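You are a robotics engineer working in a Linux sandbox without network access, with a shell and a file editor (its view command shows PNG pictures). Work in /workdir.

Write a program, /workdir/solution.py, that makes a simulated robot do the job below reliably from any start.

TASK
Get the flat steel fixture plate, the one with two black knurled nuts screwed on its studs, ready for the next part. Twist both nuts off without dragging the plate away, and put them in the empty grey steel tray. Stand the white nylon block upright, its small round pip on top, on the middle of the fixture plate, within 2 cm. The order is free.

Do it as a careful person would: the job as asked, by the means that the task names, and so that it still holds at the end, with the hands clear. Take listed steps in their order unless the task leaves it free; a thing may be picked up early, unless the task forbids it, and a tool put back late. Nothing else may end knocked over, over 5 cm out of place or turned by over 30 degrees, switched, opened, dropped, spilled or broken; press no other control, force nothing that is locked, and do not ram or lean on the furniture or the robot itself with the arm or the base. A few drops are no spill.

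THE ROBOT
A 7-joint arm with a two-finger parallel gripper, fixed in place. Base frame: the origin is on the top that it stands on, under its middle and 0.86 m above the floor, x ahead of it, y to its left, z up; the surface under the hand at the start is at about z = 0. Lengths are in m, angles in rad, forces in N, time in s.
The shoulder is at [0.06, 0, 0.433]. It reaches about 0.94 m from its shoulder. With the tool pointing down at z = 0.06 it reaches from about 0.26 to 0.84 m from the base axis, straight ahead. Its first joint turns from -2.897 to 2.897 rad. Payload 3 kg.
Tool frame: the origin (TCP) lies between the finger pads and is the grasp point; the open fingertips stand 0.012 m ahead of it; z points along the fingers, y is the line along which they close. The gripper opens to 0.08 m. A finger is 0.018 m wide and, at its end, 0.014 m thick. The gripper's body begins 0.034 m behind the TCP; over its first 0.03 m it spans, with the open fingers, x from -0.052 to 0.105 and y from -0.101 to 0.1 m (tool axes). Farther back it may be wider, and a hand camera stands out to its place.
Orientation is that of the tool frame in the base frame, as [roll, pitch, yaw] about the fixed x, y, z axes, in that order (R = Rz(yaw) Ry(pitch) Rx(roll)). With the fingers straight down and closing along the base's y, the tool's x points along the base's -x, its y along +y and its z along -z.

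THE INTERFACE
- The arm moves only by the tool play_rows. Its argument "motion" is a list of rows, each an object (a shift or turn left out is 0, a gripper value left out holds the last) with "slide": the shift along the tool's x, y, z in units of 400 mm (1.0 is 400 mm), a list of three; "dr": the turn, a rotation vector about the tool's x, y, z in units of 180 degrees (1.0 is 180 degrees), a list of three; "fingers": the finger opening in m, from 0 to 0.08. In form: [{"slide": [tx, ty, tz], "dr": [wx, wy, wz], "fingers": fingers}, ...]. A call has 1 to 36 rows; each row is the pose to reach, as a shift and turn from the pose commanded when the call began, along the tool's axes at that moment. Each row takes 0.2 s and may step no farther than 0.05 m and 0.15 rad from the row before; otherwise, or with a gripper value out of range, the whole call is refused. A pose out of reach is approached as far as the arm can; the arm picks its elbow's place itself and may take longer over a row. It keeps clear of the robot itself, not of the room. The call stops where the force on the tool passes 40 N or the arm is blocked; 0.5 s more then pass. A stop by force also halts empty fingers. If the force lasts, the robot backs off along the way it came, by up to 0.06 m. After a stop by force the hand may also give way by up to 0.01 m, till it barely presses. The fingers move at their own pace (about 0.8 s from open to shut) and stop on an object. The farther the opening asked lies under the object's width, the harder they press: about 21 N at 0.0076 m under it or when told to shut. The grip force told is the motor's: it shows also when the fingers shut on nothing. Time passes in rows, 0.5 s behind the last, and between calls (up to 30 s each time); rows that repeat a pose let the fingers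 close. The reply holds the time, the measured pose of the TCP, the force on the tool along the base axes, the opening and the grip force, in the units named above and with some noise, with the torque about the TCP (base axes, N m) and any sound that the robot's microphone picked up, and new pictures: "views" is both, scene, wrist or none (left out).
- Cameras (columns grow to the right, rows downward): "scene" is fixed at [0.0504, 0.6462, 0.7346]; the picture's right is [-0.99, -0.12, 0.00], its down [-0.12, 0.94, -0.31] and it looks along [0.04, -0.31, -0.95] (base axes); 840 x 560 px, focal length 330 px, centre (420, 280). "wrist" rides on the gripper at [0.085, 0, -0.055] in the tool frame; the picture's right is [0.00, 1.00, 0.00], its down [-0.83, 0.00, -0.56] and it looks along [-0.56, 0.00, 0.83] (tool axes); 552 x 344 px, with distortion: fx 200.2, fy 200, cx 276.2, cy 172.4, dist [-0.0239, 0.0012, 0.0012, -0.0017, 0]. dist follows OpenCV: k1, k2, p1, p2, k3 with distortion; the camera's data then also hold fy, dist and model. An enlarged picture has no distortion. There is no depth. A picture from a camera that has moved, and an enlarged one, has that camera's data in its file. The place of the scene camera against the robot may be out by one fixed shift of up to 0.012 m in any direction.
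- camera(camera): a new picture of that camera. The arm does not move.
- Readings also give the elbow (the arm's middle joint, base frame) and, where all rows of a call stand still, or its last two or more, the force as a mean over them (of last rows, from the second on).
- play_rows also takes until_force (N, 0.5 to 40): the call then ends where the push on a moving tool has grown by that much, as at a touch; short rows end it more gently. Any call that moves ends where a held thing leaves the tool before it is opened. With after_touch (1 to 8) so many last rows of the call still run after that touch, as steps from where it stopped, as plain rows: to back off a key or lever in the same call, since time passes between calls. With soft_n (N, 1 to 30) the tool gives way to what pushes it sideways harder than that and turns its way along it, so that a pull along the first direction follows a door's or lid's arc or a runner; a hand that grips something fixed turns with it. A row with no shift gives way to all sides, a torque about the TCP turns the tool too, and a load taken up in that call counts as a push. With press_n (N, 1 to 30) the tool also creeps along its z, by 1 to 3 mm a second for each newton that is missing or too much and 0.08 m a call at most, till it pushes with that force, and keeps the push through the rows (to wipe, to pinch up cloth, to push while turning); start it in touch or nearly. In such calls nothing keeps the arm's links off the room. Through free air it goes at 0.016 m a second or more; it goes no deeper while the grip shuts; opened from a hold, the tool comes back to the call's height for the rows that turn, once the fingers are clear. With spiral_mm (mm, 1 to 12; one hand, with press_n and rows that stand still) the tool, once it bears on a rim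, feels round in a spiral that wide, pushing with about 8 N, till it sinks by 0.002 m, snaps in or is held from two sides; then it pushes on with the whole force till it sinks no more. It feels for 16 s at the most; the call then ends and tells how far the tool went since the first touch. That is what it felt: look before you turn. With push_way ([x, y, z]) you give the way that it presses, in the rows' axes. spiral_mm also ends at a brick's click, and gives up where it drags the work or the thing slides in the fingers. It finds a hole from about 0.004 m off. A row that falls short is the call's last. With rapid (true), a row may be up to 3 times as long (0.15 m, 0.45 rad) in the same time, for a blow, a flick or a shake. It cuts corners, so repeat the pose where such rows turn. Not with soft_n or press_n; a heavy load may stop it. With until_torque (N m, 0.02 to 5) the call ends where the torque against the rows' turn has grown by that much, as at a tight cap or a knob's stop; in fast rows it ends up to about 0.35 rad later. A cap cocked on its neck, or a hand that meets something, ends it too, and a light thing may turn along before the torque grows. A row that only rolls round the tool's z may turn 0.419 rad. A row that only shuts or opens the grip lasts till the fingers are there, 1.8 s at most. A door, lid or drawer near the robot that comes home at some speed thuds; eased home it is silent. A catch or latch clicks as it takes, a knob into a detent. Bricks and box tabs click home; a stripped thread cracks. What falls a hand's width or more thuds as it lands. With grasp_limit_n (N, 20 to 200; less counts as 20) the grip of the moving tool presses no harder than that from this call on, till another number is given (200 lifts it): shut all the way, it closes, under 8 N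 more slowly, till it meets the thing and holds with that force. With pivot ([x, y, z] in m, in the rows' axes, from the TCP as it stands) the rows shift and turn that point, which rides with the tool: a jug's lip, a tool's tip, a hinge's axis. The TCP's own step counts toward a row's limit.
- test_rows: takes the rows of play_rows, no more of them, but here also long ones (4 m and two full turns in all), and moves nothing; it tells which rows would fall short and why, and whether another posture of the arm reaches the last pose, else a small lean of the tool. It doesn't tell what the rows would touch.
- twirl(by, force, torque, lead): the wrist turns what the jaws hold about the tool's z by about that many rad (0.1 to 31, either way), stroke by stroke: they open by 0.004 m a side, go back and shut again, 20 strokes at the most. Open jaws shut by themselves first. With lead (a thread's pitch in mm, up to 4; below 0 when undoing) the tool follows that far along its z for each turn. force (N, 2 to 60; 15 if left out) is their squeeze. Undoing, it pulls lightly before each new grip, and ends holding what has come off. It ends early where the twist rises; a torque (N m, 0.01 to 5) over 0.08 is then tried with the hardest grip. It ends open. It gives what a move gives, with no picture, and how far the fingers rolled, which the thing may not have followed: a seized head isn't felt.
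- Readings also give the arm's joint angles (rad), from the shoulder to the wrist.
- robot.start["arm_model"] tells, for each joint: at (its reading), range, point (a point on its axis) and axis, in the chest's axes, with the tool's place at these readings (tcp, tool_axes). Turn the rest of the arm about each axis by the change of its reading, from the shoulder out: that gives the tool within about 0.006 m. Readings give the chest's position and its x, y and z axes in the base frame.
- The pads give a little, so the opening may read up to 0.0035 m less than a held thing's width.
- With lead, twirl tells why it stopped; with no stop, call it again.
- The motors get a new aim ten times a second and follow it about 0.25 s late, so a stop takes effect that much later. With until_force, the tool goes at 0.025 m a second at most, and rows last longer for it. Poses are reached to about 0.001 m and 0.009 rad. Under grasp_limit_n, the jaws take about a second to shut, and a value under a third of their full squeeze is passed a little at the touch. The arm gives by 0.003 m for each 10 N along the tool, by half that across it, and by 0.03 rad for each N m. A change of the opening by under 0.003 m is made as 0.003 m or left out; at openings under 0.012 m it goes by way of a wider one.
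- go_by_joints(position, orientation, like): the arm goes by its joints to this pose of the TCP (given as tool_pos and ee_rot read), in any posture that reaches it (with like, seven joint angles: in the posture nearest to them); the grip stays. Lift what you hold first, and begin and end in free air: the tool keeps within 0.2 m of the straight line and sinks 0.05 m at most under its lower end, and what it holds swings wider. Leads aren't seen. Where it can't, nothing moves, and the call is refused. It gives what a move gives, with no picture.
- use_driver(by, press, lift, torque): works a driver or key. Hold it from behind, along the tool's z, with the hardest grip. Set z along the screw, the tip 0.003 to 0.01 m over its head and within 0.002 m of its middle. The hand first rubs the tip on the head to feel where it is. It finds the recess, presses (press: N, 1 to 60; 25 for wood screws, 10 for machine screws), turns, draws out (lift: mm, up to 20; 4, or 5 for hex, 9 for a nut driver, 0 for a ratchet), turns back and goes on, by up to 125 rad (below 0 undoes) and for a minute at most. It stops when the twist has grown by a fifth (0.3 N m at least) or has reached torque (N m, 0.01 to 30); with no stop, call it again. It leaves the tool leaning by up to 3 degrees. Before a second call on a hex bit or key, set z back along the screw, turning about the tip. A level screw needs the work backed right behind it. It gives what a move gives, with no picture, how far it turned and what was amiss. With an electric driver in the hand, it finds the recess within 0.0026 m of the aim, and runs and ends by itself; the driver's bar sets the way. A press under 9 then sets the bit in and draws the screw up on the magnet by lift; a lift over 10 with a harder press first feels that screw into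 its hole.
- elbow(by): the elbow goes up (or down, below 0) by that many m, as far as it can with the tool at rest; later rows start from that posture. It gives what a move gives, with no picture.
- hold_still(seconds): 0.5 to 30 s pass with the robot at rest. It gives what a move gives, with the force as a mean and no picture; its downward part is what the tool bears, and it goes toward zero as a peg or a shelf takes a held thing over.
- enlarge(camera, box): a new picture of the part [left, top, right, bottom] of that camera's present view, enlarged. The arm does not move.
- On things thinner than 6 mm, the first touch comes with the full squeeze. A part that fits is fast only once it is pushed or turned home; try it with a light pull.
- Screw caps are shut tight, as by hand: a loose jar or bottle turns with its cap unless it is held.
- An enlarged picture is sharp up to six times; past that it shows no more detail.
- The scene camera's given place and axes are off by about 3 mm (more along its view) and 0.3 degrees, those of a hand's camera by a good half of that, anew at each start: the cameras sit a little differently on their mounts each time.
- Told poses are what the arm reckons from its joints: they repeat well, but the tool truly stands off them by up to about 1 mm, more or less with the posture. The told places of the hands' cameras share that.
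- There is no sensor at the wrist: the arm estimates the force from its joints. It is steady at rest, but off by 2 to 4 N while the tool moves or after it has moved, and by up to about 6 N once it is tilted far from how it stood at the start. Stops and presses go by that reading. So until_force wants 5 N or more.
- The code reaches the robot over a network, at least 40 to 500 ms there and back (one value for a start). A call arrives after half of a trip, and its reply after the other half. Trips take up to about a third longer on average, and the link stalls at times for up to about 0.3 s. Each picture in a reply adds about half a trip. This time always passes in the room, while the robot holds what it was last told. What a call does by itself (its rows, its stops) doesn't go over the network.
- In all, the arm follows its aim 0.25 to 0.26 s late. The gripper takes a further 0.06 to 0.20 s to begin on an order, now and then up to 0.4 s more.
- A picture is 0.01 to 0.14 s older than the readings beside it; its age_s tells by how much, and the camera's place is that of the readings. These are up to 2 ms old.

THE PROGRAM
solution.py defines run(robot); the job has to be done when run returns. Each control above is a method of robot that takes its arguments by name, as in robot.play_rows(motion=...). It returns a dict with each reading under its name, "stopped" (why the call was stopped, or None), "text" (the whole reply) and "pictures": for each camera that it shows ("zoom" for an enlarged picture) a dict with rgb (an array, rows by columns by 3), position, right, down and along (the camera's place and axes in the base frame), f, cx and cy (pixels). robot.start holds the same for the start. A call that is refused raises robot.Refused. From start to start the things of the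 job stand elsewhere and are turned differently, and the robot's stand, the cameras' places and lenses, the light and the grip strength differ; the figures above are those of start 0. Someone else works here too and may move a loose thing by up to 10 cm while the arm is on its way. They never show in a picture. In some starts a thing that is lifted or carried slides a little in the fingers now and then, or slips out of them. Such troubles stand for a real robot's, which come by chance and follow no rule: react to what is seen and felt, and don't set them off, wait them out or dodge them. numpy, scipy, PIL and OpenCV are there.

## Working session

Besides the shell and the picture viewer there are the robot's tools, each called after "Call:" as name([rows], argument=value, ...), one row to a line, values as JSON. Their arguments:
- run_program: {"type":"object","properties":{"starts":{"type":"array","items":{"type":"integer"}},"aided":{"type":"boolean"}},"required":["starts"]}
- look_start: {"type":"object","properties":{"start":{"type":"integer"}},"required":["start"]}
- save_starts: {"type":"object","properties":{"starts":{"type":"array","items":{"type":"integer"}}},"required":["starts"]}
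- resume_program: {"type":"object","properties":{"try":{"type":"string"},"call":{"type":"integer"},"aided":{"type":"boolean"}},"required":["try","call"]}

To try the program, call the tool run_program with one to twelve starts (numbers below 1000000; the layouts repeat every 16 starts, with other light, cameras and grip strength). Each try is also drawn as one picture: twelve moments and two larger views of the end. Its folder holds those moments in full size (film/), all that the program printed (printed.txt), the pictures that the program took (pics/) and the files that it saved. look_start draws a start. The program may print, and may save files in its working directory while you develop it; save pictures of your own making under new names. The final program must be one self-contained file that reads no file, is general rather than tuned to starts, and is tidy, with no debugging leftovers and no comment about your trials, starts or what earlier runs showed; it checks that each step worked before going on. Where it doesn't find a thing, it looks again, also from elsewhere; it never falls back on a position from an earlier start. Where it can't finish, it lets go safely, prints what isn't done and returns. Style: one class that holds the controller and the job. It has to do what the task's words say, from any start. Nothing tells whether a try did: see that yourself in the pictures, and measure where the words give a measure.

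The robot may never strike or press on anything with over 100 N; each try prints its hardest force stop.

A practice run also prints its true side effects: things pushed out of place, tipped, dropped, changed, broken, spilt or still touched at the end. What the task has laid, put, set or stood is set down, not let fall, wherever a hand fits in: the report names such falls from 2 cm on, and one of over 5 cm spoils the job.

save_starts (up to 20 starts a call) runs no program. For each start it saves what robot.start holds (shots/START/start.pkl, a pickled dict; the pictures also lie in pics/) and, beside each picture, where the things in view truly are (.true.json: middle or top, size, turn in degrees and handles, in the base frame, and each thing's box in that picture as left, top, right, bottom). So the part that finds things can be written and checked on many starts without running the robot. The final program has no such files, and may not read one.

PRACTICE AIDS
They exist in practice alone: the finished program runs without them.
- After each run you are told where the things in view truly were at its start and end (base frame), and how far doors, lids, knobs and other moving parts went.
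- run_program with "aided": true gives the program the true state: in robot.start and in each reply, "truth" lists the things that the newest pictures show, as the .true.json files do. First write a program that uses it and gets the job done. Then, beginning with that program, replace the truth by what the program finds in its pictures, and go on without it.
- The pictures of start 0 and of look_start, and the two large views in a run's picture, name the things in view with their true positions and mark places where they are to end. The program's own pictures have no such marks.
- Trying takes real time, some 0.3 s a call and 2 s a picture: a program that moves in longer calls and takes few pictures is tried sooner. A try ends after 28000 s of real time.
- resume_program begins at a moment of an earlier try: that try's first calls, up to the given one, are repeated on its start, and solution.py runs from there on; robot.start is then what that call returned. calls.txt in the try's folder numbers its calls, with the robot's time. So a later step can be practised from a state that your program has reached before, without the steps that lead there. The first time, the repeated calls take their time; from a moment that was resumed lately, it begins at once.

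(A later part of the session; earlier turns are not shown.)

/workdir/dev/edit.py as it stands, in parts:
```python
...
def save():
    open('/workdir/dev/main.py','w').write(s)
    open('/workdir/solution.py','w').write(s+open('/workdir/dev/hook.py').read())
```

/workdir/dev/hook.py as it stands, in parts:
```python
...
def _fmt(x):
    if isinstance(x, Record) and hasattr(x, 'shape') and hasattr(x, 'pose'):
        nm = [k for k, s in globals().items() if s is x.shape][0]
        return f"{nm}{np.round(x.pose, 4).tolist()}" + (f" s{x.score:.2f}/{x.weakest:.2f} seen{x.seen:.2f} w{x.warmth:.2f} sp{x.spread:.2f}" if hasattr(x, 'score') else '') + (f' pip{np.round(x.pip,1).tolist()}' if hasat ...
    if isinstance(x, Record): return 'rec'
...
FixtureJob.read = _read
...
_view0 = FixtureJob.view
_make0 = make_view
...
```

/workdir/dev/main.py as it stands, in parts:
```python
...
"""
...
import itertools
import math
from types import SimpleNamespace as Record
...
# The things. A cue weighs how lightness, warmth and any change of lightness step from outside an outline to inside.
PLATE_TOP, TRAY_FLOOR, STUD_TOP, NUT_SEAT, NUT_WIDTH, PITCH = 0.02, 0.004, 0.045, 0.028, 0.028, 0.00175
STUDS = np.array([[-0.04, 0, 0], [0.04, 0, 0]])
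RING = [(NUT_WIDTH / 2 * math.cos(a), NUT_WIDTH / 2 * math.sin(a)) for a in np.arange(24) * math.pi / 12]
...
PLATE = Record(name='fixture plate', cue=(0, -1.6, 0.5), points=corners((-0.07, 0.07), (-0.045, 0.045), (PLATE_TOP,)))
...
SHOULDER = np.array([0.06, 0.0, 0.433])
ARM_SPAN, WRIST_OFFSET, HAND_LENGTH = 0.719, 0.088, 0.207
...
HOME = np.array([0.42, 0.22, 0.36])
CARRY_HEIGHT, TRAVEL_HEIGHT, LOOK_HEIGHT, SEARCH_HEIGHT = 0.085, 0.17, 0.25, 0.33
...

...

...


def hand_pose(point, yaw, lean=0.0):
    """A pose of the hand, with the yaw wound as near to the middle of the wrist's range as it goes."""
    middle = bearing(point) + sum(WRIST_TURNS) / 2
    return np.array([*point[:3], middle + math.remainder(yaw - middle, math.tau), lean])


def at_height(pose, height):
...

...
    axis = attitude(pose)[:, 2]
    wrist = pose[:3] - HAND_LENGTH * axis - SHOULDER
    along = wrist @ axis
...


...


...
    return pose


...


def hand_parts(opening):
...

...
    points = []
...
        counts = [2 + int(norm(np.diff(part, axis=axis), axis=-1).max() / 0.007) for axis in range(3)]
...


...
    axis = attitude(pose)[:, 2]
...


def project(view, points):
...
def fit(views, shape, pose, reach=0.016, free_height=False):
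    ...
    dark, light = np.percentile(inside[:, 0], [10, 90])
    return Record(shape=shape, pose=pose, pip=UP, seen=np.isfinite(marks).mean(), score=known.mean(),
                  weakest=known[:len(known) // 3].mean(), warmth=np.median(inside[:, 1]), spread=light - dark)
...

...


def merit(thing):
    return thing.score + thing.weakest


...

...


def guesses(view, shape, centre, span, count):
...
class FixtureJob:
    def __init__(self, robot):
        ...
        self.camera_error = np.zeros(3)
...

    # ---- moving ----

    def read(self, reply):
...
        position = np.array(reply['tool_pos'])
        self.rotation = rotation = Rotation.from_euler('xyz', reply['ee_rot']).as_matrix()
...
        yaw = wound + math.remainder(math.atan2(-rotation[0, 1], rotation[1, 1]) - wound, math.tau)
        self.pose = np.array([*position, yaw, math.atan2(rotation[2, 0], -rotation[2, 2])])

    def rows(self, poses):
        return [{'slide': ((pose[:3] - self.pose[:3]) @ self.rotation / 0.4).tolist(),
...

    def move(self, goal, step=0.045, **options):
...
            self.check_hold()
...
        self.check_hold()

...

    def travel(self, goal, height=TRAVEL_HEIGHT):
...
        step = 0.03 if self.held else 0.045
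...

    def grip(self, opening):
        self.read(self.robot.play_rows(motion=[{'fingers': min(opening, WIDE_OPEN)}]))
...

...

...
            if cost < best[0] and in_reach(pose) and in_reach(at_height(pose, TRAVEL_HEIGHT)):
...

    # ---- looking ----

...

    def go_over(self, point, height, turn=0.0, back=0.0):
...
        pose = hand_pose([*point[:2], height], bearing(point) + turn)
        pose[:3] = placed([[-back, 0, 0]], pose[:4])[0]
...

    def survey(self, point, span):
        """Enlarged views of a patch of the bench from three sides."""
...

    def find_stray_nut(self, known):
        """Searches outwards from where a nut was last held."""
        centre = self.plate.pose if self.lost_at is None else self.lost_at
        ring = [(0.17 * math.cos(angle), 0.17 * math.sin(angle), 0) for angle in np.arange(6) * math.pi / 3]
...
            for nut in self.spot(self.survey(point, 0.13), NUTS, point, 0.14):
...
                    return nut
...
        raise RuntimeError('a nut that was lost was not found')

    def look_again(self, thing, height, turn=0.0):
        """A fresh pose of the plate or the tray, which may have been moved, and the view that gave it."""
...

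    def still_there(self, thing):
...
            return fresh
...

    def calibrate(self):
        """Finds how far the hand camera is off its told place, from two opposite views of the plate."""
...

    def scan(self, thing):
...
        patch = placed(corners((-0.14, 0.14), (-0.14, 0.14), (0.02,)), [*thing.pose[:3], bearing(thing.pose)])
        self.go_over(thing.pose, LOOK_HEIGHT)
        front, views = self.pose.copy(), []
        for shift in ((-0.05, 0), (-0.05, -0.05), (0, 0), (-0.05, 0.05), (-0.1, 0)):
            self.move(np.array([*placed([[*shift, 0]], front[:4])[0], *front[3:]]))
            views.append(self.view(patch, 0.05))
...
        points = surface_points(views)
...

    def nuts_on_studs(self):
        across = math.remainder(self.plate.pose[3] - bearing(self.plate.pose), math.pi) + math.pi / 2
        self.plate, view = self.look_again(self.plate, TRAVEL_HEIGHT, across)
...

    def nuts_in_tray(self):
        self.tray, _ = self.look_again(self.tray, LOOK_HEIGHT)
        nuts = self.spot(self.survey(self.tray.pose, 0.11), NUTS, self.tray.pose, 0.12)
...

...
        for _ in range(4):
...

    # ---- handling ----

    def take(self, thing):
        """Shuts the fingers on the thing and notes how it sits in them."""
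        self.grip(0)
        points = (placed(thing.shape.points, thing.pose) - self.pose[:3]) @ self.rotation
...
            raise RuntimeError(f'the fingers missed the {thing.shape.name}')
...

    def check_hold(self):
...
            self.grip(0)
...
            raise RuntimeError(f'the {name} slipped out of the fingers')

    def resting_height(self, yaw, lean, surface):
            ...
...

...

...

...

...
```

```bash
cd /workdir/dev; cp main.py main_013.py; cat > ed1.py <<'E'
from edit import *
rep("import itertools\n", "import functools\nimport itertools\n")
rep("WHITE, BLACK = (1, -0.5, 0), (-1.5, -0.5, 0)", "WHITE, BLACK = (1, -0.5, 0), (-1, -0.5, 1)")
rep("NUT_WIDTH, PITCH_MM = 0.02, 0.004, 0.045, 0.028, 0.028, 1.75", "NUT_WIDTH, PITCH = 0.02, 0.004, 0.045, 0.028, 0.028, 0.00175")
rep("CELL = 0.003\n", """CELL = 0.003
UP = np.array([0.0, 0.0, 1.0])
""")
rep("WRIST_TURNS = (-1.95, 3.5)\n", "WRIST_TURNS, STROKE = (-1.95, 3.5), (-1.3, 2.3)\nLEANS, TIP = np.arange(-5, 11) / 10, 1.3\n")
rep("WIDE_OPEN, RELEASE, NUT_GRIP, TOUCH_N = 0.08, 0.01, 0.014, 6", "WIDE_OPEN, RELEASE, EMPTY, NUT_GRIP = 0.08, 0.01, 0.012, 0.014\nTOUCH_N, PULL_N, JAM_NM = 6, 5, 0.3")
func('hand_pose', '''
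def outward(point):
    return np.array([math.cos(bearing(point)), math.sin(bearing(point)), 0])


def hand_pose(point, yaw, lean=0.0):
    """A pose of the hand, with the yaw wound as near to the middle of the wrist's range as it goes."""
    middle = bearing(point) + sum(WRIST_TURNS) / 2
    return np.array([*point[:3], middle + math.remainder(yaw - middle, math.tau), lean])
''')
func('in_reach', '''
def spare_reach(pose):
    """How much farther the arm could stretch with the hand in this pose."""
    axis = attitude(pose)[:, 2]
    wrist = pose[:3] - HAND_LENGTH * axis - SHOULDER
    along = wrist @ axis
    return ARM_SPAN - math.hypot(norm(wrist - along * axis) - WRIST_OFFSET, along)


def in_reach(pose):
    return spare_reach(pose) > 0.005 and WRIST_TURNS[0] < pose[3] - bearing(pose) < WRIST_TURNS[1]


def drawn_in(pose):
    """The pose with the fingers straight down, and as much nearer to the robot as makes it easy to reach."""
    pose = np.array([*pose[:4], 0])
    while spare_reach(pose) < 0.03:
        pose[:3] -= 0.01 * outward(pose)
    return pose


def leans_from(lean):
    """The leans at which a block can be put down: as it was taken, or tipped so that it settles on its next face."""
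    return [other for other in (lean, lean - TIP, lean + TIP) if LEANS[0] - 0.05 < other < LEANS[-1] + 0.05]
''')
func('filled', '''
@functools.lru_cache
def hand_points(opening):
    """Points all through the hand, in the tool frame."""
    points = []
    for part in np.reshape(hand_parts(opening), (-1, 2, 2, 2, 3)):
        counts = [2 + int(norm(np.diff(part, axis=axis), axis=-1).max() / 0.007) for axis in range(3)]
        points.append(np.einsum('ai,bj,ck,ijkn->abcn', *[np.linspace([1, 0], [0, 1], n) for n in counts], part))
    return np.vstack([part.reshape(-1, 3) for part in points])


def wrist_points(pose):
    """Points under the end of the forearm, which comes low when the hand leans far."""
    axis = attitude(pose)[:, 2]
    across = outward(pose) - (outward(pose) @ axis) * axis
    ticks = np.linspace(-0.05, 0.05, 9)
    return pose[:3] - HAND_LENGTH * axis - WRIST_OFFSET * across / norm(across) + corners(ticks, ticks, [-0.055])
''')
rep("""    return Record(shape=shape, pose=pose, seen""", """    return Record(shape=shape, pose=pose, pip=UP, seen""")
func('merit', '''
def nut_like(thing):
    """A nut is dark all round, and its knurled side is much darker than its glossy end."""
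    return thing.score > 0.36 and thing.spread > 0.4


def merit(thing):
    return thing.score + thing.weakest


def pip_of(views, block):
    """The way that the block's pip points, from the light and shade in the middle of the faces that may bear it."""
    def relief(normal):
        ticks = np.linspace(-0.008, 0.008, 17)
        patch = corners(ticks, ticks, [0]) @ np.array([[0, 1, 0], np.cross(normal, [0, 1, 0]), normal])
        patch = placed(patch + block.shape.points.mean(0) + normal * np.ptp(block.shape.points, axis=0) / 2, block.pose)
        way = placed([normal], [0, 0, 0, block.pose[3]])[0]
        tones = [tone_at(view, project(view, patch)[None])[0, :, 0] for view in views
                 if way @ (view.eye - patch[0]) > 0.15 * norm(view.eye - patch[0])]
        return max((np.ptp(np.percentile(tone, [3, 97])) for tone in tones if np.isfinite(tone).all()), default=0.15), way

    if block.shape is BLOCK:
        return UP if relief(UP)[0] > 0.1 else -UP
    return max((relief(np.array([side, 0, 0])) for side in (-1, 1)), key=lambda face: face[0])[1]
''')
rep("""        self.plate = self.tray = self.block = self.held = self.lost_at = None
        self.stored = []
        self.undone = ['the nuts are not off and in the tray', 'the block is not on the plate']
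""", """        self.plate = self.tray = self.block = self.block_home = None
        self.held = self.lost_at = self.doubted = self.clearance = None
        self.stored, self.blocked = [], []
        self.nuts_wanted, self.block_stands = 2, False
""")
method('read', '''
    def read(self, reply):
        self.reply, self.opening, self.joints = reply, reply['grip_width'], reply['joint angles']
        position = np.array(reply['tool_pos'])
        self.rotation = rotation = Rotation.from_euler('xyz', reply['ee_rot']).as_matrix()
        wound = bearing(position) - self.joints[6] - self.joints[4] * math.cos(self.joints[5])
        yaw = wound + math.remainder(math.atan2(-rotation[0, 1], rotation[1, 1]) - wound, math.tau)
        self.pose = np.array([*position, yaw, math.atan2(rotation[2, 0], -rotation[2, 2])])
''')
method('move', '''
    def move(self, goal, step=0.045, **options):
        if not self.try_move(goal, step, **options):
            reason = self.reply['stopped']
            self.check_hold()
            self.blocked.append(goal)
            raise RuntimeError(f'the hand fell short of its aim ({reason})')
        self.check_hold()

    def roll(self, yaw, rest=0, **options):
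        """Turns the hand on the spot to this yaw, and rests there for some rows."""
        turns = np.linspace(0, self.pose[3] - yaw, 2 + int(abs(self.pose[3] - yaw) / 0.4))
        motion = [{'dr': [0, 0, turn / math.pi]} for turn in (*turns[1:], *[turns[-1]] * rest)]
        self.read(self.robot.play_rows(motion=motion, **options))
''')
method('travel', '''
    def travel(self, goal, height=TRAVEL_HEIGHT):
        """Goes to the goal by way of a safe height, and by an inner way where the straight one is out of reach."""
        step = 0.03 if self.held else 0.045
        start, end = at_height(self.pose, max(height, self.pose[2])), at_height(goal, max(height, goal[2]))
        way = [start, end, goal]
        if min(spare_reach(pose) for pose in np.linspace(start, end, 12)[1:-1]) < 0.005:
            top = max(start[2], end[2], TRAVEL_HEIGHT)
            way[:2] = [at_height(start, top), drawn_in(at_height(start, top)), drawn_in(at_height(end, top)),
                       at_height(end, top)]
        for pose in way:
            if norm(pose[:3] - self.pose[:3]) > 0.005 or norm(pose[3:] - self.pose[3:]) > 0.025:
                self.move(pose, step)
''')
method('hand_points', '''
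    def room(self, pose, opening):
        """The gap between the clutter and the hand, the wrist and what is held; none if they meet the bench."""
        points = np.vstack([hand_points(round(opening, 3))] + ([self.held.points] if self.held else []))
        points = np.vstack([pose[:3] + points @ attitude(pose).T, wrist_points(pose)])
        return self.clearance(points) if points[:, 2].min() > 0.001 else 0
''')
method('choose', '''
    def choose(self, options, task):
        """Of (cost, pose, opening) options, the best one that is in reach and leaves room round the hand."""
        best = (math.inf, None, None)
        for cost, pose, opening in sorted(options, key=lambda option: option[0]):
            if cost < best[0] and in_reach(pose) and in_reach(at_height(pose, TRAVEL_HEIGHT)):
                room = self.room(pose, opening)
                cost += 200 * max(0, 0.01 - room) + 100 * max(0, 0.015 - spare_reach(pose))
                cost += 4 * max(0, -attitude(pose)[:, 2] @ outward(pose))
                cost += 3 * sum(apart(pose, other) < 0.02 and norm((pose - other)[3:]) < 0.15 for other in self.blocked)
                if room > 0.001 and cost < best[0]:
                    best = (cost, pose, opening)
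        if best[1] is None:
            raise RuntimeError(f'there is no room to {task}')
        return best[1:]
''')
method('go_over', '''
    def go_over(self, point, height, turn=0.0, back=0.0):
        """Takes the hand over a point or a little short of it, as near as it gets with ease and in the open."""
        pose = hand_pose([*point[:2], height], bearing(point) + turn)
        pose[:3] = placed([[-back, 0, 0]], pose[:4])[0]
        pose[0] = max(pose[0], HOME[0] / 2)
        self.travel(drawn_in(pose), min(height, TRAVEL_HEIGHT))
''')
method('find_stray_nut', '''
    def find_stray_nut(self, known):
        """Searches outwards from where a nut was last held."""
        centre = self.plate.pose if self.lost_at is None else self.lost_at
        ring = [(0.17 * math.cos(angle), 0.17 * math.sin(angle), 0) for angle in np.arange(6) * math.pi / 3]
        for point in placed([(0, 0, 0), *ring, (0, 0, 0)], [*centre[:2], 0, bearing(centre)]):
            for nut in self.spot(self.survey(point, 0.13), NUTS, point, 0.14):
                if nut_like(nut) and convincing(nut, 0.6) and all(apart(nut.pose, k.pose) > 0.022 for k in known):
                    return nut
        self.nuts_wanted -= 1
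        raise RuntimeError('a nut that was lost was not found')
''')
method('still_there', '''
    def still_there(self, thing):
        """The thing as it shows from close by, or None if it seems gone and no second search has put it there."""
        fresh = fit([self.view_of(thing)], thing.shape, thing.pose, 0.003)
        if convincing(fresh, 0.2):
            return fresh
        confirmed = self.doubted and apart(self.doubted.pose, thing.pose) < 0.005
        self.doubted = thing
        return thing if confirmed else None
''')
method('scan', '''
    def scan(self, thing):
        """Maps the clutter round a loose thing, and gives a closer fit of it."""
        patch = placed(corners((-0.14, 0.14), (-0.14, 0.14), (0.02,)), [*thing.pose[:3], bearing(thing.pose)])
        self.go_over(thing.pose, LOOK_HEIGHT)
        front, views = self.pose.copy(), []
        for shift in ((-0.05, 0), (-0.05, -0.05), (0, 0), (-0.05, 0.05), (-0.1, 0)):
            self.move(np.array([*placed([[*shift, 0]], front[:4])[0], *front[3:]]))
            views.append(self.view(patch, 0.05))
        fresh = fit(views, thing.shape, thing.pose, 0.006)
        pose = fresh.pose if convincing(fresh, 0.6) else thing.pose
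        points = surface_points(views)
        local = placed(points - pose[:3], [0, 0, 0, -pose[3]])
        points = points[np.any(np.abs(local[:, :2]) > thing.shape.points[:, :2].max(0) + 0.013, 1)]
        self.clearance = free_space(np.vstack([points, solid(self.plate), solid(self.tray)]), pose)
        return Record(shape=thing.shape, pose=pose, pip=thing.pip)
''')
method('nuts_on_studs', '''
    def nuts_on_studs(self):
        across = math.remainder(self.plate.pose[3] - bearing(self.plate.pose), math.pi) + math.pi / 2
        self.plate, view = self.look_again(self.plate, TRAVEL_HEIGHT, across)
        seats = placed(STUDS + NUT_SEAT * UP, self.plate.pose)
        return [Record(shape=NUT, pose=np.append(seat, 0), pip=UP, stud=stud) for stud, seat in zip(STUDS, seats)
                if max(fit([view], NUT, [*(seat + rise * UP), 0], 0.002).score for rise in (0, 0.01)) > 0.52]
''')
method('nuts_in_tray', '''
    def nuts_in_tray(self):
        self.tray, _ = self.look_again(self.tray, LOOK_HEIGHT)
        nuts = self.spot(self.survey(self.tray.pose, 0.11), NUTS, self.tray.pose, 0.12)
        return [nut for nut in nuts if covers(self.tray, nut.pose) and nut_like(nut)][:2]

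    def look_at_block(self):
        """Finds the block, the face that it rests on and the way that its pip points."""
        for _ in range(4):
            rough = self.block or self.find(BLOCKS, self.plate.pose)
            views = self.survey(rough.pose, 0.07)
            block, self.block = best_fit(views, BLOCKS, at_height(rough.pose, self.ground(rough.pose))), None
            if convincing(block, 0.6):
                block.pip = pip_of(views, block)
                return block
        raise RuntimeError('the block does not show clearly')
''')
method('take', '''
    def take(self, thing):
        """Shuts the fingers on the thing and notes how it sits in them."""
        self.grip(0)
        points = (placed(thing.shape.points, thing.pose) - self.pose[:3]) @ self.rotation
        if not EMPTY < self.opening < np.ptp(points[:, 1]) + 0.008:
            raise RuntimeError(f'the fingers missed the {thing.shape.name}')
        self.held = Record(shape=thing.shape, points=points, pip=thing.pip @ self.rotation, lean=self.pose[4])
''')
method('check_hold', '''
    def check_hold(self):
        if self.held and self.reply['stopped']:
            self.grip(0)
        if self.held and self.opening < EMPTY:
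            name, self.held, self.lost_at = self.held.shape.name, None, self.pose[:3].copy()
            raise RuntimeError(f'the {name} slipped out of the fingers')
''')
rep("""            self.move(at_height(goal, goal[2] + 0.05), 0.02)
            return False""", """            self.blocked.append(goal)
            self.move(at_height(goal, goal[2] + 0.05), 0.02)
            return False""")
method('pick_up', '''
    def grasps(self, thing):
        """Ways to take a thing: best square to it, from straight above, and so that its pip can be brought up."""
        points, height = placed(thing.shape.points, thing.pose), thing.shape.points[:, 2].max()
        for quarter, skew in itertools.product(range(4), (0, -0.2, 0.2, -0.4, 0.4)):
            yaw = thing.pose[3] + quarter * math.pi / 2 + skew
            length, width, _ = np.ptp(points @ attitude([0, 0, 0, yaw, 0]), axis=0)
            for lean, up, aside in itertools.product(LEANS, (0, 0.18 * height), (0,) if skew else (0, -0.2, 0.2)):
                point = placed([[aside * length, 0, max(0.015, height - 0.02) + up]], [*thing.pose[:3], yaw])[0]
                pose = hand_pose(point, yaw, lean)
                if ((points - point) @ attitude(pose)[:, 2]).min() > -0.031:
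                    rise = max(attitude([0, 0, 0, 0, other])[2] @ (thing.pip @ attitude(pose)) for other in leans_from(lean))
                    cost = 8 * (1 - rise) + 2 * abs(lean) + 60 * up + 3 * abs(aside) + 5 * abs(skew) + 10 * width
                    for play in (0.024, 0.012):
                        yield cost - 30 * play, pose, min(width + play, WIDE_OPEN)

    def pick_up(self, thing):
        thing = self.scan(thing)
        goal, opening = self.choose(self.grasps(thing), f'take the {thing.shape.name}')
        self.grip(opening)
        self.travel(at_height(goal, TRAVEL_HEIGHT))
        self.move(at_height(goal, goal[2] + 0.06), until_force=TOUCH_N)
        fresh = self.still_there(thing)
        if not fresh:
            raise RuntimeError(f'the {thing.shape.name} is no longer where it was')
        goal[:2] += (fresh.pose - thing.pose)[:2]
        thing.pose = fresh.pose
        self.move(at_height(goal, self.pose[2]))
        self.move(goal, 0.003, until_force=TOUCH_N)
        self.take(thing)
''')
method('carry', '''
    def carry(self, goal):
        """Carries what is held to over the goal, no higher than the things on the way ask for."""
        for height in np.arange(max(CARRY_HEIGHT, goal[2] + 0.045), LOOK_HEIGHT, 0.02):
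            way = np.linspace(at_height(self.pose, height), at_height(goal, height), 40)
            if min(self.room(pose, self.opening) for pose in way) > 0.012:
                break
        self.travel(at_height(goal, height), height)
''')
method('unscrew', '''
    def unscrew(self, nut):
        """Twists a nut off. The first stroke holds the plate down; the others pull lightly, to feel the nut come free."""
        start = hand_pose(nut.pose[:3] + NUT_GRIP * UP, self.pose[3])
        self.grip(NUT_WIDTH + 0.024)
        self.travel(at_height(start, start[2] + 0.045))
        plate = self.still_there(self.plate)
        if not plate:
            raise RuntimeError('the plate is no longer where it was')
        start[:2] = nut.pose[:2] = placed([nut.stud], plate.pose)[0, :2]
        self.move(start, 0.003, until_force=TOUCH_N)
        start[3] = bearing(start) + STROKE[0]
        for stroke in range(24):
            self.roll(start[3])
            self.move(start)
            self.take(nut)
            push = dict(press_n=PULL_N, push_way=[0, 0, -1], until_torque=JAM_NM) if stroke else dict(press_n=2 * PULL_N)
            self.roll(bearing(start) + STROKE[1], rest=3, **push)
            if self.reply['stopped']:
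                self.check_hold()
                self.roll(self.pose[3] - 0.3, rest=3, **push)
            if self.pose[2] > start[2] + 0.007:
                if self.try_move(at_height(self.pose, self.pose[2] + 0.015), 0.002, until_force=TOUCH_N):
                    self.clearance = free_space(np.vstack([solid(self.plate), solid(self.tray)]), self.pose)
                    return self.roll(bearing(start) + sum(STROKE) / 2)
                self.check_hold()
            start[2] += PITCH * (self.pose[3] - start[3]) / math.tau
            nut.pose[2] = start[2] - NUT_GRIP
            self.held = None
            self.grip(self.opening + RELEASE)
        raise RuntimeError('the nut still holds on its stud')
''')
method('place_in_tray', '''
    def places_in_tray(self):
        """Ways to lay the held nut in the tray: best at the near end, so that the other can be reached too."""
        spots = corners(np.linspace(-0.076, 0.076, 39), np.linspace(-0.032, 0.032, 9), (0,))
        along = self.tray.pose[3] - math.pi * round((self.tray.pose[3] - bearing(self.tray.pose)) / math.pi)
        for turn, lean in itertools.product((0, -0.4, 0.4, -0.8, 0.8, math.pi), np.arange(8) / 10):
            yaw = along + math.pi + turn
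            height = max(self.resting_height(yaw, lean, TRAY_FLOOR), TRAY_FLOOR + 0.014 + 0.004 * lean)
            for local, spot in zip(spots, placed(spots, self.tray.pose)):
                if all(apart(spot, nut.pose) > 0.033 for nut in self.stored):
                    cost = 2 * lean + 0.1 * abs(turn) + 25 * apart(spot, SHOULDER) + 3 * abs(local[1])
                    for up in (0, 0.008):
                        yield cost + 120 * up, hand_pose([*spot[:2], height + up], yaw, lean), self.opening + RELEASE
''')
method('store_nut', '''
    def store_nut(self):
        on_the_way = self.clearance
        for _ in range(4):
            self.clearance = free_space(np.vstack([solid(thing) for thing in (self.tray, *self.stored)]), self.tray.pose)
            goal, _ = self.choose(self.places_in_tray(), 'lay the nut in the tray')
            self.clearance = on_the_way
            self.carry(goal)
            if self.still_there(self.tray) and self.set_down(goal):
                self.lost_at = goal[:3]
                return
            self.stored = self.nuts_in_tray()
        raise RuntimeError('the nut could not be set down in the tray')

    def lay_aside(self):
        """Sets what is held down on free bench: with its pip up if the hand can lean so far, else towards the robot."""
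        known = [self.pose[:3], self.plate.pose[:3], self.tray.pose[:3]]
        known += [] if self.block_home is None else [self.block_home]
        spots = [np.mean(mix, 0) for mix in itertools.combinations_with_replacement(known, 7)]
        options = []
        for spot, turn, lean in itertools.product(spots, range(12), leans_from(self.held.lean)):
            if apart(spot, self.pose) < 0.17:
                yaw = turn * math.pi / 6
                pose = hand_pose([*spot[:2], self.resting_height(yaw, lean, 0.002)], yaw, lean)
                cost = (outward(pose) - 10 * UP) @ attitude(pose) @ self.held.pip + 0.2 * abs(pose[3] - self.pose[3])
                cost += 8 * apart(spot, self.pose) + 12 * abs(apart(spot, SHOULDER) - 0.6)
                options.append((cost, pose, self.opening + RELEASE))
        goal, _ = self.choose(options, f'set the {self.held.shape.name} down')
        self.carry(goal)
        if not self.set_down(goal):
            raise RuntimeError(f'the {self.held.shape.name} could not be set down')
''')
method('stand_block', '''
    def stand_block(self):
        """Sets the block down between the studs, with the fingers across the plate."""
        lean, nudge = self.held.lean, 0.0
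        for next_nudge in (0.008, -0.008, 0.014, -0.014, 0):
            poses = [hand_pose(self.plate.pose, self.plate.pose[3] + turn, lean) for turn in (0, math.pi)]
            goal = min(poses, key=lambda pose: abs(pose[3] - self.pose[3]) + 20 * (not in_reach(pose))
                       - 8 * attitude(pose)[:, 2] @ outward(pose))
            middle = (self.held.points @ attitude(goal).T).mean(0)
            goal[:2] = placed([[nudge, 0, 0]], self.plate.pose)[0, :2] - middle[:2]
            goal[2] = self.resting_height(goal[3], lean, PLATE_TOP)
            self.carry(goal)
            if not self.still_there(self.plate):
                self.plate, _ = self.look_again(self.plate, TRAVEL_HEIGHT)
            elif self.set_down(goal):
                self.block = Record(pose=self.plate.pose)
                return
            else:
                nudge = next_nudge
        raise RuntimeError('the block could not be set down on the plate')
''')
method('next_step', '''
    def take_next(self):
        """Looks at how things stand, and takes hold of the next thing that is not where it should be."""
        if not self.plate:
            self.plate = self.find((PLATE,), HOME)
            self.calibrate()
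        self.tray = self.tray or self.find((TRAY,), self.plate.pose)
        self.stored = self.nuts_in_tray()
        fixed = self.nuts_on_studs()
        if len(fixed) + len(self.stored) < self.nuts_wanted:
            self.pick_up(self.find_stray_nut(fixed + self.stored))
        elif fixed:
            self.unscrew(min(fixed, key=lambda nut: apart(nut.pose, self.tray.pose)))
        else:
            block = self.look_at_block()
            self.block_stands = block.pip[2] > 0.5 and apart(block.pose, self.plate.pose) < 0.015
            if self.block_home is None:
                self.block_home = block.pose[:3]
            if not self.block_stands:
                self.pick_up(block)

    def deliver(self):
        if self.held.shape.cue == BLACK:
            self.store_nut()
        elif attitude([0, 0, 0, 0, self.held.lean])[2] @ self.held.pip > 0.5:
            self.stand_block()
        else:
            self.lay_aside()
''')
method('get_clear', '''
    def get_clear(self):
        """Takes the hand up, open if it holds nothing, and untwists the wrist if it has flipped over."""
        if not self.held and self.opening < WIDE_OPEN - 0.015:
            self.grip(self.opening + RELEASE)
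        if self.pose[2] < TRAVEL_HEIGHT - 0.005:
            self.try_move(at_height(self.pose, TRAVEL_HEIGHT), until_force=TOUCH_N)
        if abs(self.joints[4]) > 2:
            pose = drawn_in(hand_pose(at_height(self.pose, LOOK_HEIGHT), bearing(self.pose)))
            self.read(self.robot.go_by_joints(position=pose[:3].tolist(), like=[bearing(pose), 0.2, 0, 2.3, 0, 0.6, 0],
                                              orientation=Rotation.from_matrix(attitude(pose)).as_euler('xyz').tolist()))

    def let_go(self):
        """Sets down what is still held: on free bench if that can be done, else on whatever is under the hand."""
        if self.held and not self.attempt(self.lay_aside) and self.held:
            self.try_move(at_height(self.pose, self.resting_height(*self.pose[3:], -0.005)), 0.003, until_force=TOUCH_N)
            self.held = None
        self.get_clear()

    def attempt(self, step):
        """Does a step, and tells whether it went through."""
        try:
            step()
        except (RuntimeError, self.robot.Refused) as trouble:
            print(f'Setback: {trouble}.')
            return False
        return True
''')
method('run', '''
    def run(self):
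        if self.attempt(self.leave_start):
            for _ in range(STEPS):
                if not self.attempt(self.deliver if self.held else self.take_next):
                    self.attempt(self.get_clear)
                elif self.block_stands:
                    break
            self.attempt(self.let_go)
        undone = ([] if len(self.stored) == 2 else ['the two nuts are not both in the tray']) + (
            [] if self.block_stands else ['the block does not stand on the middle of the plate'])
        print(f"Not done: {'; '.join(undone)}." if undone else
              'Done: both nuts lie in the tray and the block stands on the middle of the plate.')
''')
rep("CELL = 0.003\n", "CELL, STEPS = 0.003, 36\n")
save()
E
python ed1.py && sed -i "s/'next_step', /'take_next', 'lay_aside', 'look_at_block', /; s/'place_in_tray')/'choose')/; s/ if hasattr(x, 'score') else '')/ if hasattr(x, 'score') else '') + (f' pip{np.round(x.pip,1).tolist()}' if hasattr(x,'pip') and x.pip[2]<.9 else '')/; s/isinstance(x, Record) and hasattr(x, 'shape')/isinstance(x, Record) and hasattr(x, 'shape') and hasattr(x, 'pose')/" hook.py && python - <<'E'
import re
s=open('/workdir/dev/hook.py').read()
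s=s.replace("_view0 = FixtureJob.view","""_roll0 = FixtureJob.roll
def _roll(self, yaw, rest=0, **k):
    _roll0(self, yaw, rest, **k)
    if rest: _log(' ' * _depth[0] + '  roll', self.reply['clock'], _fmt(self.pose), self.reply['wrist_force'], self.reply['torque'][2], np.round(self.joints, 1).tolist())
FixtureJob.roll = _roll
_view0 = FixtureJob.view""")
open('/workdir/dev/hook.py','w').write(s)
E
cat main.py hook.py > ../solution.py; python -m pyflakes main.py; awk 'length>120{print FILENAME": "FNR": "length}' main.py; tail -22 main.py
```

```text
main.py: 256: 122
main.py: 429: 121
main.py: 654: 125
main.py: 685: 122
main.py: 699: 121
main.py: 731: 121
main.py: 816: 121
            step()
        except (RuntimeError, self.robot.Refused) as trouble:
            print(f'Setback: {trouble}.')
            return False
        return True

    def run(self):
        if self.attempt(self.leave_start):
            for _ in range(STEPS):
                if not self.attempt(self.deliver if self.held else self.take_next):
                    self.attempt(self.get_clear)
                elif self.block_stands:
                    break
            self.attempt(self.let_go)
        undone = ([] if len(self.stored) == 2 else ['the two nuts are not both in the tray']) + (
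            [] if self.block_stands else ['the block does not stand on the middle of the plate'])
        print(f"Not done: {'; '.join(undone)}." if undone else
              'Done: both nuts lie in the tray and the block stands on the middle of the plate.')


def run(robot):
    FixtureJob(robot).run()
python3.13: No module named pyflakes
```

```bash
cd /workdir/dev; echo "STEPS = 14" >> hook.py; cat main.py hook.py > ../solution.py; python - <<'E'
import sys,math,time,numpy as np
import main as m
from show import *
np.set_printoptions(precision=3,suppress=True)
def job_for(run,vs,shape,pose,pip=m.UP,plate=(.438,.438),tray=(.615,.615)):
    job=m.FixtureJob.__new__(m.FixtureJob); job.held=None; job.blocked=[]
    job.plate=m.Record(shape=m.PLATE,pose=np.array([*plate,0,.785])); job.tray=m.Record(shape=m.TRAY,pose=np.array([*tray,0,.785]))
    pts=m.surface_points([getview(run,n) for n in vs]); pose=np.array(pose)
    local=m.placed(pts-pose[:3],[0,0,0,-pose[3]]); pts=pts[np.any(np.abs(local[:,:2])>shape.points[:,:2].max(0)+.013,1)]
    job.clearance=m.free_space(np.vstack([pts,m.solid(job.plate),m.solid(job.tray)]),pose)
    t=time.time(); th=m.Record(shape=shape,pose=pose,pip=np.array(pip,float))
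    g,o=job.choose(job.grasps(th),'x'); print(run,g,o,'skew',round(math.remainder(g[3]-pose[3],math.pi/2),2),'room',round(job.room(g,o),4),'reach',round(m.spare_reach(g),4),round(time.time()-t,1),'s')
    if th.pip[2]<.5:
        job.pose=g; job.rotation=m.attitude(g); job.opening=.03; job.grip=lambda w:None; job.take(th); job.block_home=np.array([.3,.6,0])
        job.carry=lambda goal: print('  aside',goal,'pip',m.attitude(goal)@job.held.pip); job.set_down=lambda g:True; t=time.time(); job.lay_aside(); print(round(time.time()-t,1))
job_for('013_start213',range(27,32),m.BLOCK,[0.4404, 0.7216, 0.0, 0.798])
job_for('013_start213',range(27,32),m.BLOCK,[0.4404, 0.7216, 0.0, 0.798],[0,0,-1])
job_for('013_start219',range(94,99),m.BLOCK_ON_SIDE,[0.4372, 0.4394, 0.02, 0.7875],[.707,.707,0])
job_for('013_start219',range(94,99),m.BLOCK_ON_SIDE,[0.4372, 0.4394, 0.02, 0.7875],[-.707,-.707,0])
F=[f for f in fits('013_start219') if f[0]==list(range(59,64))]; p=F[0][2]
for s in (1,-1): job_for('013_start219',range(59,64),m.BLOCK_ON_SIDE,p,s*np.array([math.cos(p[3]),math.sin(p[3]),0]))
for run,vs in (('013_start219',(56,57,58)),('013_start219',(91,92,93)),('013_start212',(43,44,45))):
    f=max([f for f in fits(run) if f[0]==list(vs)],key=lambda f:f[3]+f[4]); print(m.pip_of([getview(run,n) for n in vs],m.Record(shape=getattr(m,f[1]),pose=f[2])))
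E
```

```text
013_start213 [ 0.44   0.722  0.032  1.969 -0.5  ] 0.08 skew -0.4 room 0.0016 reach 0.0061 0.2 s
013_start213 [ 0.44   0.722  0.032  1.969 -0.5  ] 0.08 skew -0.4 room 0.0016 reach 0.0061 0.1 s
  aside [0.399 0.565 0.033 2.618 0.8  ] pip [ 0.834 -0.482 -0.267]
0.1
013_start219 [ 0.437  0.439  0.04   3.929 -0.3  ] 0.07399999999999997 skew 0.0 room 0.005 reach 0.1379 0.1 s
  aside [0.379 0.507 0.029 2.618 1.   ] pip [ 0.231 -0.136  0.963]
0.3
013_start219 [ 0.437  0.439  0.04   0.787 -0.3  ] 0.07399999999999997 skew 0.0 room 0.005 reach 0.2321 0.1 s
  aside [0.379 0.507 0.029 2.618 1.   ] pip [ 0.231 -0.136  0.963]
0.3
013_start219 [ 0.259  0.588  0.02   3.286 -0.3  ] 0.07400000000000004 skew 0.0 room 0.0365 reach 0.1202 0.0 s
  aside [0.31  0.545 0.029 3.142 1.   ] pip [0.267 0.    0.964]
0.1
013_start219 [ 0.259  0.588  0.02   0.144 -0.3  ] 0.07400000000000004 skew -0.0 room 0.0093 reach 0.1639 0.0 s
  aside [ 0.259  0.588  0.029 -0.524  1.   ] pip [-0.232  0.134  0.964]
0.0
[0.99  0.144 0.   ]
[0.706 0.709 0.   ]
[0. 0. 1.]
```

```bash
cd /workdir/dev; cat > ed2.py <<'E'
from edit import *
rep("ARM_SPAN, WRIST_OFFSET, HAND_LENGTH = 0.719, 0.088, 0.207", "UPPER_ARM, FOREARM, FOREARM_CRANK, WRIST_OFFSET, HAND_LENGTH = 0.3265, 0.3925, 0.21, 0.088, 0.207")
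func('spare_reach', '''
def posture(pose):
    """The arm at a pose, elbow up: its wrist's place, its spare reach, the hand's roll and its bend from the forearm."""
    frame, out = attitude(pose), outward(pose)
    across = (0.87 * out - 0.5 * UP) @ frame[:, :2]
    wrist = pose[:3] - frame @ [*(WRIST_OFFSET * across / norm(across)), HAND_LENGTH]
    span, turn = norm(wrist - SHOULDER), pose[3] - bearing(pose)
    dip = math.acos(min(1, (span ** 2 + FOREARM ** 2 - UPPER_ARM ** 2) / (2 * span * FOREARM)))
    dip += math.asin((SHOULDER - wrist)[2] / span) + FOREARM_CRANK
    return Record(wrist=wrist, spare=UPPER_ARM + FOREARM - span,
                  roll=turn + math.remainder(math.atan2(-across[1], -across[0]) - turn, math.tau),
                  bend=-frame[:, 2] @ (math.sin(dip) * out + math.cos(dip) * UP))
''')
func('in_reach', '''
def strain(pose):
    """How hard a pose is for the arm: nothing if easy, more if it is stretched or its wrist is straight, else infinite."""
    arm = posture(pose)
    if arm.spare < 0.005 or arm.bend < -0.35 or not WRIST_TURNS[0] < arm.roll < WRIST_TURNS[1]:
        return math.inf
    return 100 * max(0, 0.015 - arm.spare) + 8 * max(0, 0.15 - arm.bend)
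''')
rep("    while spare_reach(pose) < 0.03:", "    while posture(pose).spare < 0.03:")
rep("min(spare_reach(pose) for", "min(posture(pose).spare for")
func('wrist_points', '')
rep("UP = np.array([0.0, 0.0, 1.0])\n", "UP = np.array([0.0, 0.0, 1.0])\nUNDER_WRIST = corners(np.linspace(-0.05, 0.05, 9), np.linspace(-0.05, 0.05, 9), [-0.055])\n")
rep("wrist_points(pose)])", "posture(pose).wrist + UNDER_WRIST])")
method('choose', '''
    def choose(self, options, task):
        """Of (cost, pose, opening) options, the best one that is in reach and leaves room round the hand."""
        best = (math.inf, None, None)
        for cost, pose, opening in sorted(options, key=lambda option: option[0]):
            if cost < best[0]:
                cost += strain(pose) + strain(at_height(pose, TRAVEL_HEIGHT))
                cost += 3 * sum(apart(pose, other) < 0.02 and norm((pose - other)[3:]) < 0.15 for other in self.blocked)
            if cost < best[0]:
                room = self.room(pose, opening)
                cost += 200 * max(0, 0.01 - room)
                if room > 0.001 and cost < best[0]:
                    best = (cost, pose, opening)
        if best[1] is None:
            raise RuntimeError(f'there is no room to {task}')
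        return best[1:]
''')
rep("""key=lambda pose: abs(pose[3] - self.pose[3]) + 20 * (not in_reach(pose))
                       - 8 * attitude(pose)[:, 2] @ outward(pose))""", """key=lambda pose: abs(pose[3] - self.pose[3]) + 5 * strain(at_height(pose, CARRY_HEIGHT)))""")
rep("cost += 8 * apart(spot, self.pose) + 12 * abs(apart(spot, SHOULDER) - 0.6)", "cost += 8 * apart(spot, self.pose) + 12 * abs(apart(spot, SHOULDER) - 0.58)")
save()
E
python ed2.py; cat > t9.py <<'E'
import sys,math,time,pickle,numpy as np
import main as m
from show import *
np.set_printoptions(precision=3,suppress=True)
def job_for(run,vs,shape,pose,pip=m.UP,plate=(.438,.438),tray=(.615,.615)):
    job=m.FixtureJob.__new__(m.FixtureJob); job.held=None; job.blocked=[]
    job.plate=m.Record(shape=m.PLATE,pose=np.array([*plate,0,.785])); job.tray=m.Record(shape=m.TRAY,pose=np.array([*tray,0,.785]))
    pts=m.surface_points([getview(run,n) for n in vs]); pose=np.array(pose)
    local=m.placed(pts-pose[:3],[0,0,0,-pose[3]]); pts=pts[np.any(np.abs(local[:,:2])>shape.points[:,:2].max(0)+.013,1)]
    job.clearance=m.free_space(np.vstack([pts,m.solid(job.plate),m.solid(job.tray)]),pose)
    t=time.time(); th=m.Record(shape=shape,pose=pose,pip=np.array(pip,float))
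    ps=lambda g:(lambda a:f'spare {a.spare:.3f} roll {a.roll:.2f} bend {a.bend:.2f}')(m.posture(g))
    g,o=job.choose(job.grasps(th),'x'); print(run,g,round(o,3),'skew',round(math.remainder(g[3]-pose[3],math.pi/2),2),'room',round(job.room(g,o),4),ps(g),round(time.time()-t,1),'s')
    if th.pip[2]<.5:
        job.pose=g; job.rotation=m.attitude(g); job.opening=.03; job.grip=lambda w:None; job.take(th); job.block_home=np.array([.3,.6,0])
        job.carry=lambda goal: print('  aside',goal,'pip',m.attitude(goal)@job.held.pip,ps(goal)); job.set_down=lambda g:True; job.lay_aside()
if __name__=='__main__':
  for run in ('013_start212','013_start223'):
    for t in pickle.load(open(f'/workdir/runs/{run}/fits.pkl','rb'))[1][:60]:
        if abs(t[1][4])>.1 or t[1][2]<.045: a=m.posture(t[1]); print(t[1],np.round(t[4][2:],2),f'spare {a.spare:.3f} roll {a.roll:.2f} bend {a.bend:.2f}')
  job_for('013_start213',range(27,32),m.BLOCK,[0.4404, 0.7216, 0.0, 0.798])
  job_for('013_start219',range(94,99),m.BLOCK_ON_SIDE,[0.4372, 0.4394, 0.02, 0.7875],[.707,.707,0])
  job_for('013_start219',range(94,99),m.BLOCK_ON_SIDE,[0.4372, 0.4394, 0.02, 0.7875],[-.707,-.707,0])
  F=[f for f in fits('013_start219') if f[0]==list(range(59,64))]; p=F[0][2]
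  for s in (1,-1): job_for('013_start219',range(59,64),m.BLOCK_ON_SIDE,p,s*np.array([math.cos(p[3]),math.sin(p[3]),0]))
E
python t9.py; grep -n "in_reach\|spare_reach" main.py
```

```text
[ 0.502  0.501  0.042  2.357 -0.005] [ 0.2   1.59 -0.31  0.57 -1.33] spare 0.110 roll 1.51 bend 0.52
[0.603 0.602 0.086 3.935 0.304] [ 0.58  1.01 -0.87  0.67 -2.73] spare 0.031 roll 3.08 bend 0.50
[0.602 0.603 0.048 3.937 0.302] [ 0.56  0.9  -0.86  0.65 -2.76] spare 0.021 roll 3.09 bend 0.51
[0.603 0.602 0.022 3.929 0.303] [ 0.56  0.78 -0.84  0.65 -2.8 ] spare 0.012 roll 3.08 bend 0.52
[0.603 0.602 0.022 3.929 0.303] [ 0.56  0.8  -0.84  0.65 -2.79] spare 0.013 roll 3.08 bend 0.51
[0.603 0.602 0.082 3.928 0.293] [ 0.57  0.99 -0.85  0.68 -2.74] spare 0.029 roll 3.08 bend 0.52
[0.603 0.601 0.17  3.928 0.295] [ 0.61  1.16 -0.82  0.74 -2.72] spare 0.047 roll 3.08 bend 0.56
[0.587 0.583 0.21  2.381 0.143] [ 0.38  0.93 -0.53  1.18 -1.32] spare 0.020 roll 1.46 bend 0.89
[0.445 0.445 0.042 2.351 0.   ] [ 0.35  1.91 -0.68  0.44 -1.04] spare 0.186 roll 1.49 bend 0.35
[0.636 0.614 0.086 3.936 0.604] [ 0.49  0.95 -1.05  0.32 -2.57] spare 0.029 roll 3.09 bend 0.16
[0.636 0.614 0.028 3.929 0.592] [ 0.52  0.67 -0.98  0.36 -2.7 ] spare 0.008 roll 3.08 bend 0.23
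[0.636 0.614 0.028 3.927 0.592] [ 0.52  0.67 -0.98  0.36 -2.7 ] spare 0.008 roll 3.08 bend 0.22
[0.635 0.614 0.088 3.928 0.592] [ 0.48  0.96 -1.03  0.34 -2.57] spare 0.029 roll 3.08 bend 0.18
[0.635 0.612 0.169 3.926 0.592] [ 0.51  1.16 -1.02  0.38 -2.54] spare 0.053 roll 3.08 bend 0.21
[0.602 0.588 0.212 2.328 0.279] [ 0.31  0.56 -0.59  1.37 -1.3 ] spare 0.000 roll 1.35 bend 0.93
[0.599 0.584 0.214 2.206 0.262] [ 0.31  0.43 -0.56  1.45 -1.22] spare -0.001 roll 1.24 bend 0.95
[0.6   0.584 0.214 2.206 0.263] [ 0.31  0.43 -0.56  1.45 -1.22] spare -0.001 roll 1.24 bend 0.95
[ 0.459 -0.001  0.042  1.573 -0.   ] [ 0.06  2.46 -1.11  0.04 -0.68] spare 0.358 roll 1.58 bend -0.07
[ 0.597  0.     0.018  3.144 -0.007] [ 0.34  2.04 -0.84  0.35 -2.55] spare 0.223 roll 3.14 bend 0.22
[ 0.597  0.     0.018  3.144 -0.007] [ 0.34  2.04 -0.84  0.35 -2.55] spare 0.223 roll 3.14 bend 0.22
[ 0.379 -0.     0.043  1.569  0.002] [-0.35  2.71 -0.82 -0.3  -0.85] spare 0.424 roll 1.57 bend -0.26
013_start213 [ 0.44   0.722  0.024 -1.173  0.7  ] 0.08 skew -0.4 room 0.0121 spare 0.010 roll -1.72 bend 0.29 0.3 s
013_start219 [ 0.437  0.439  0.04   3.929 -0.3  ] 0.074 skew 0.0 room 0.005 spare 0.138 roll 3.08 bend 0.72 0.1 s
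  aside [0.379 0.507 0.029 2.094 1.   ] pip [ 0.132 -0.233  0.963] spare 0.046 roll 0.88 bend 0.64
013_start219 [ 0.437  0.439  0.04   0.787 -0.3  ] 0.074 skew 0.0 room 0.005 spare 0.232 roll -0.09 bend -0.14 0.0 s
  aside [0.379 0.507 0.029 2.094 1.   ] pip [ 0.132 -0.233  0.963] spare 0.046 roll 0.88 bend 0.64
013_start219 [ 0.259  0.588  0.02   3.286 -0.3  ] 0.074 skew 0.0 room 0.0365 spare 0.120 roll 2.17 bend 0.57 0.0 s
  aside [0.291 0.569 0.029 2.618 1.   ] pip [ 0.232 -0.134  0.964] spare 0.084 roll 1.06 bend 0.36
013_start219 [ 0.259  0.588  0.02   0.144 -0.3  ] 0.074 skew -0.0 room 0.0093 spare 0.164 roll -1.28 bend 0.19 0.0 s
  aside [0.285 0.567 0.029 0.    1.   ] pip [-0.267 -0.     0.964] spare 0.052 roll -0.94 bend 0.57
```

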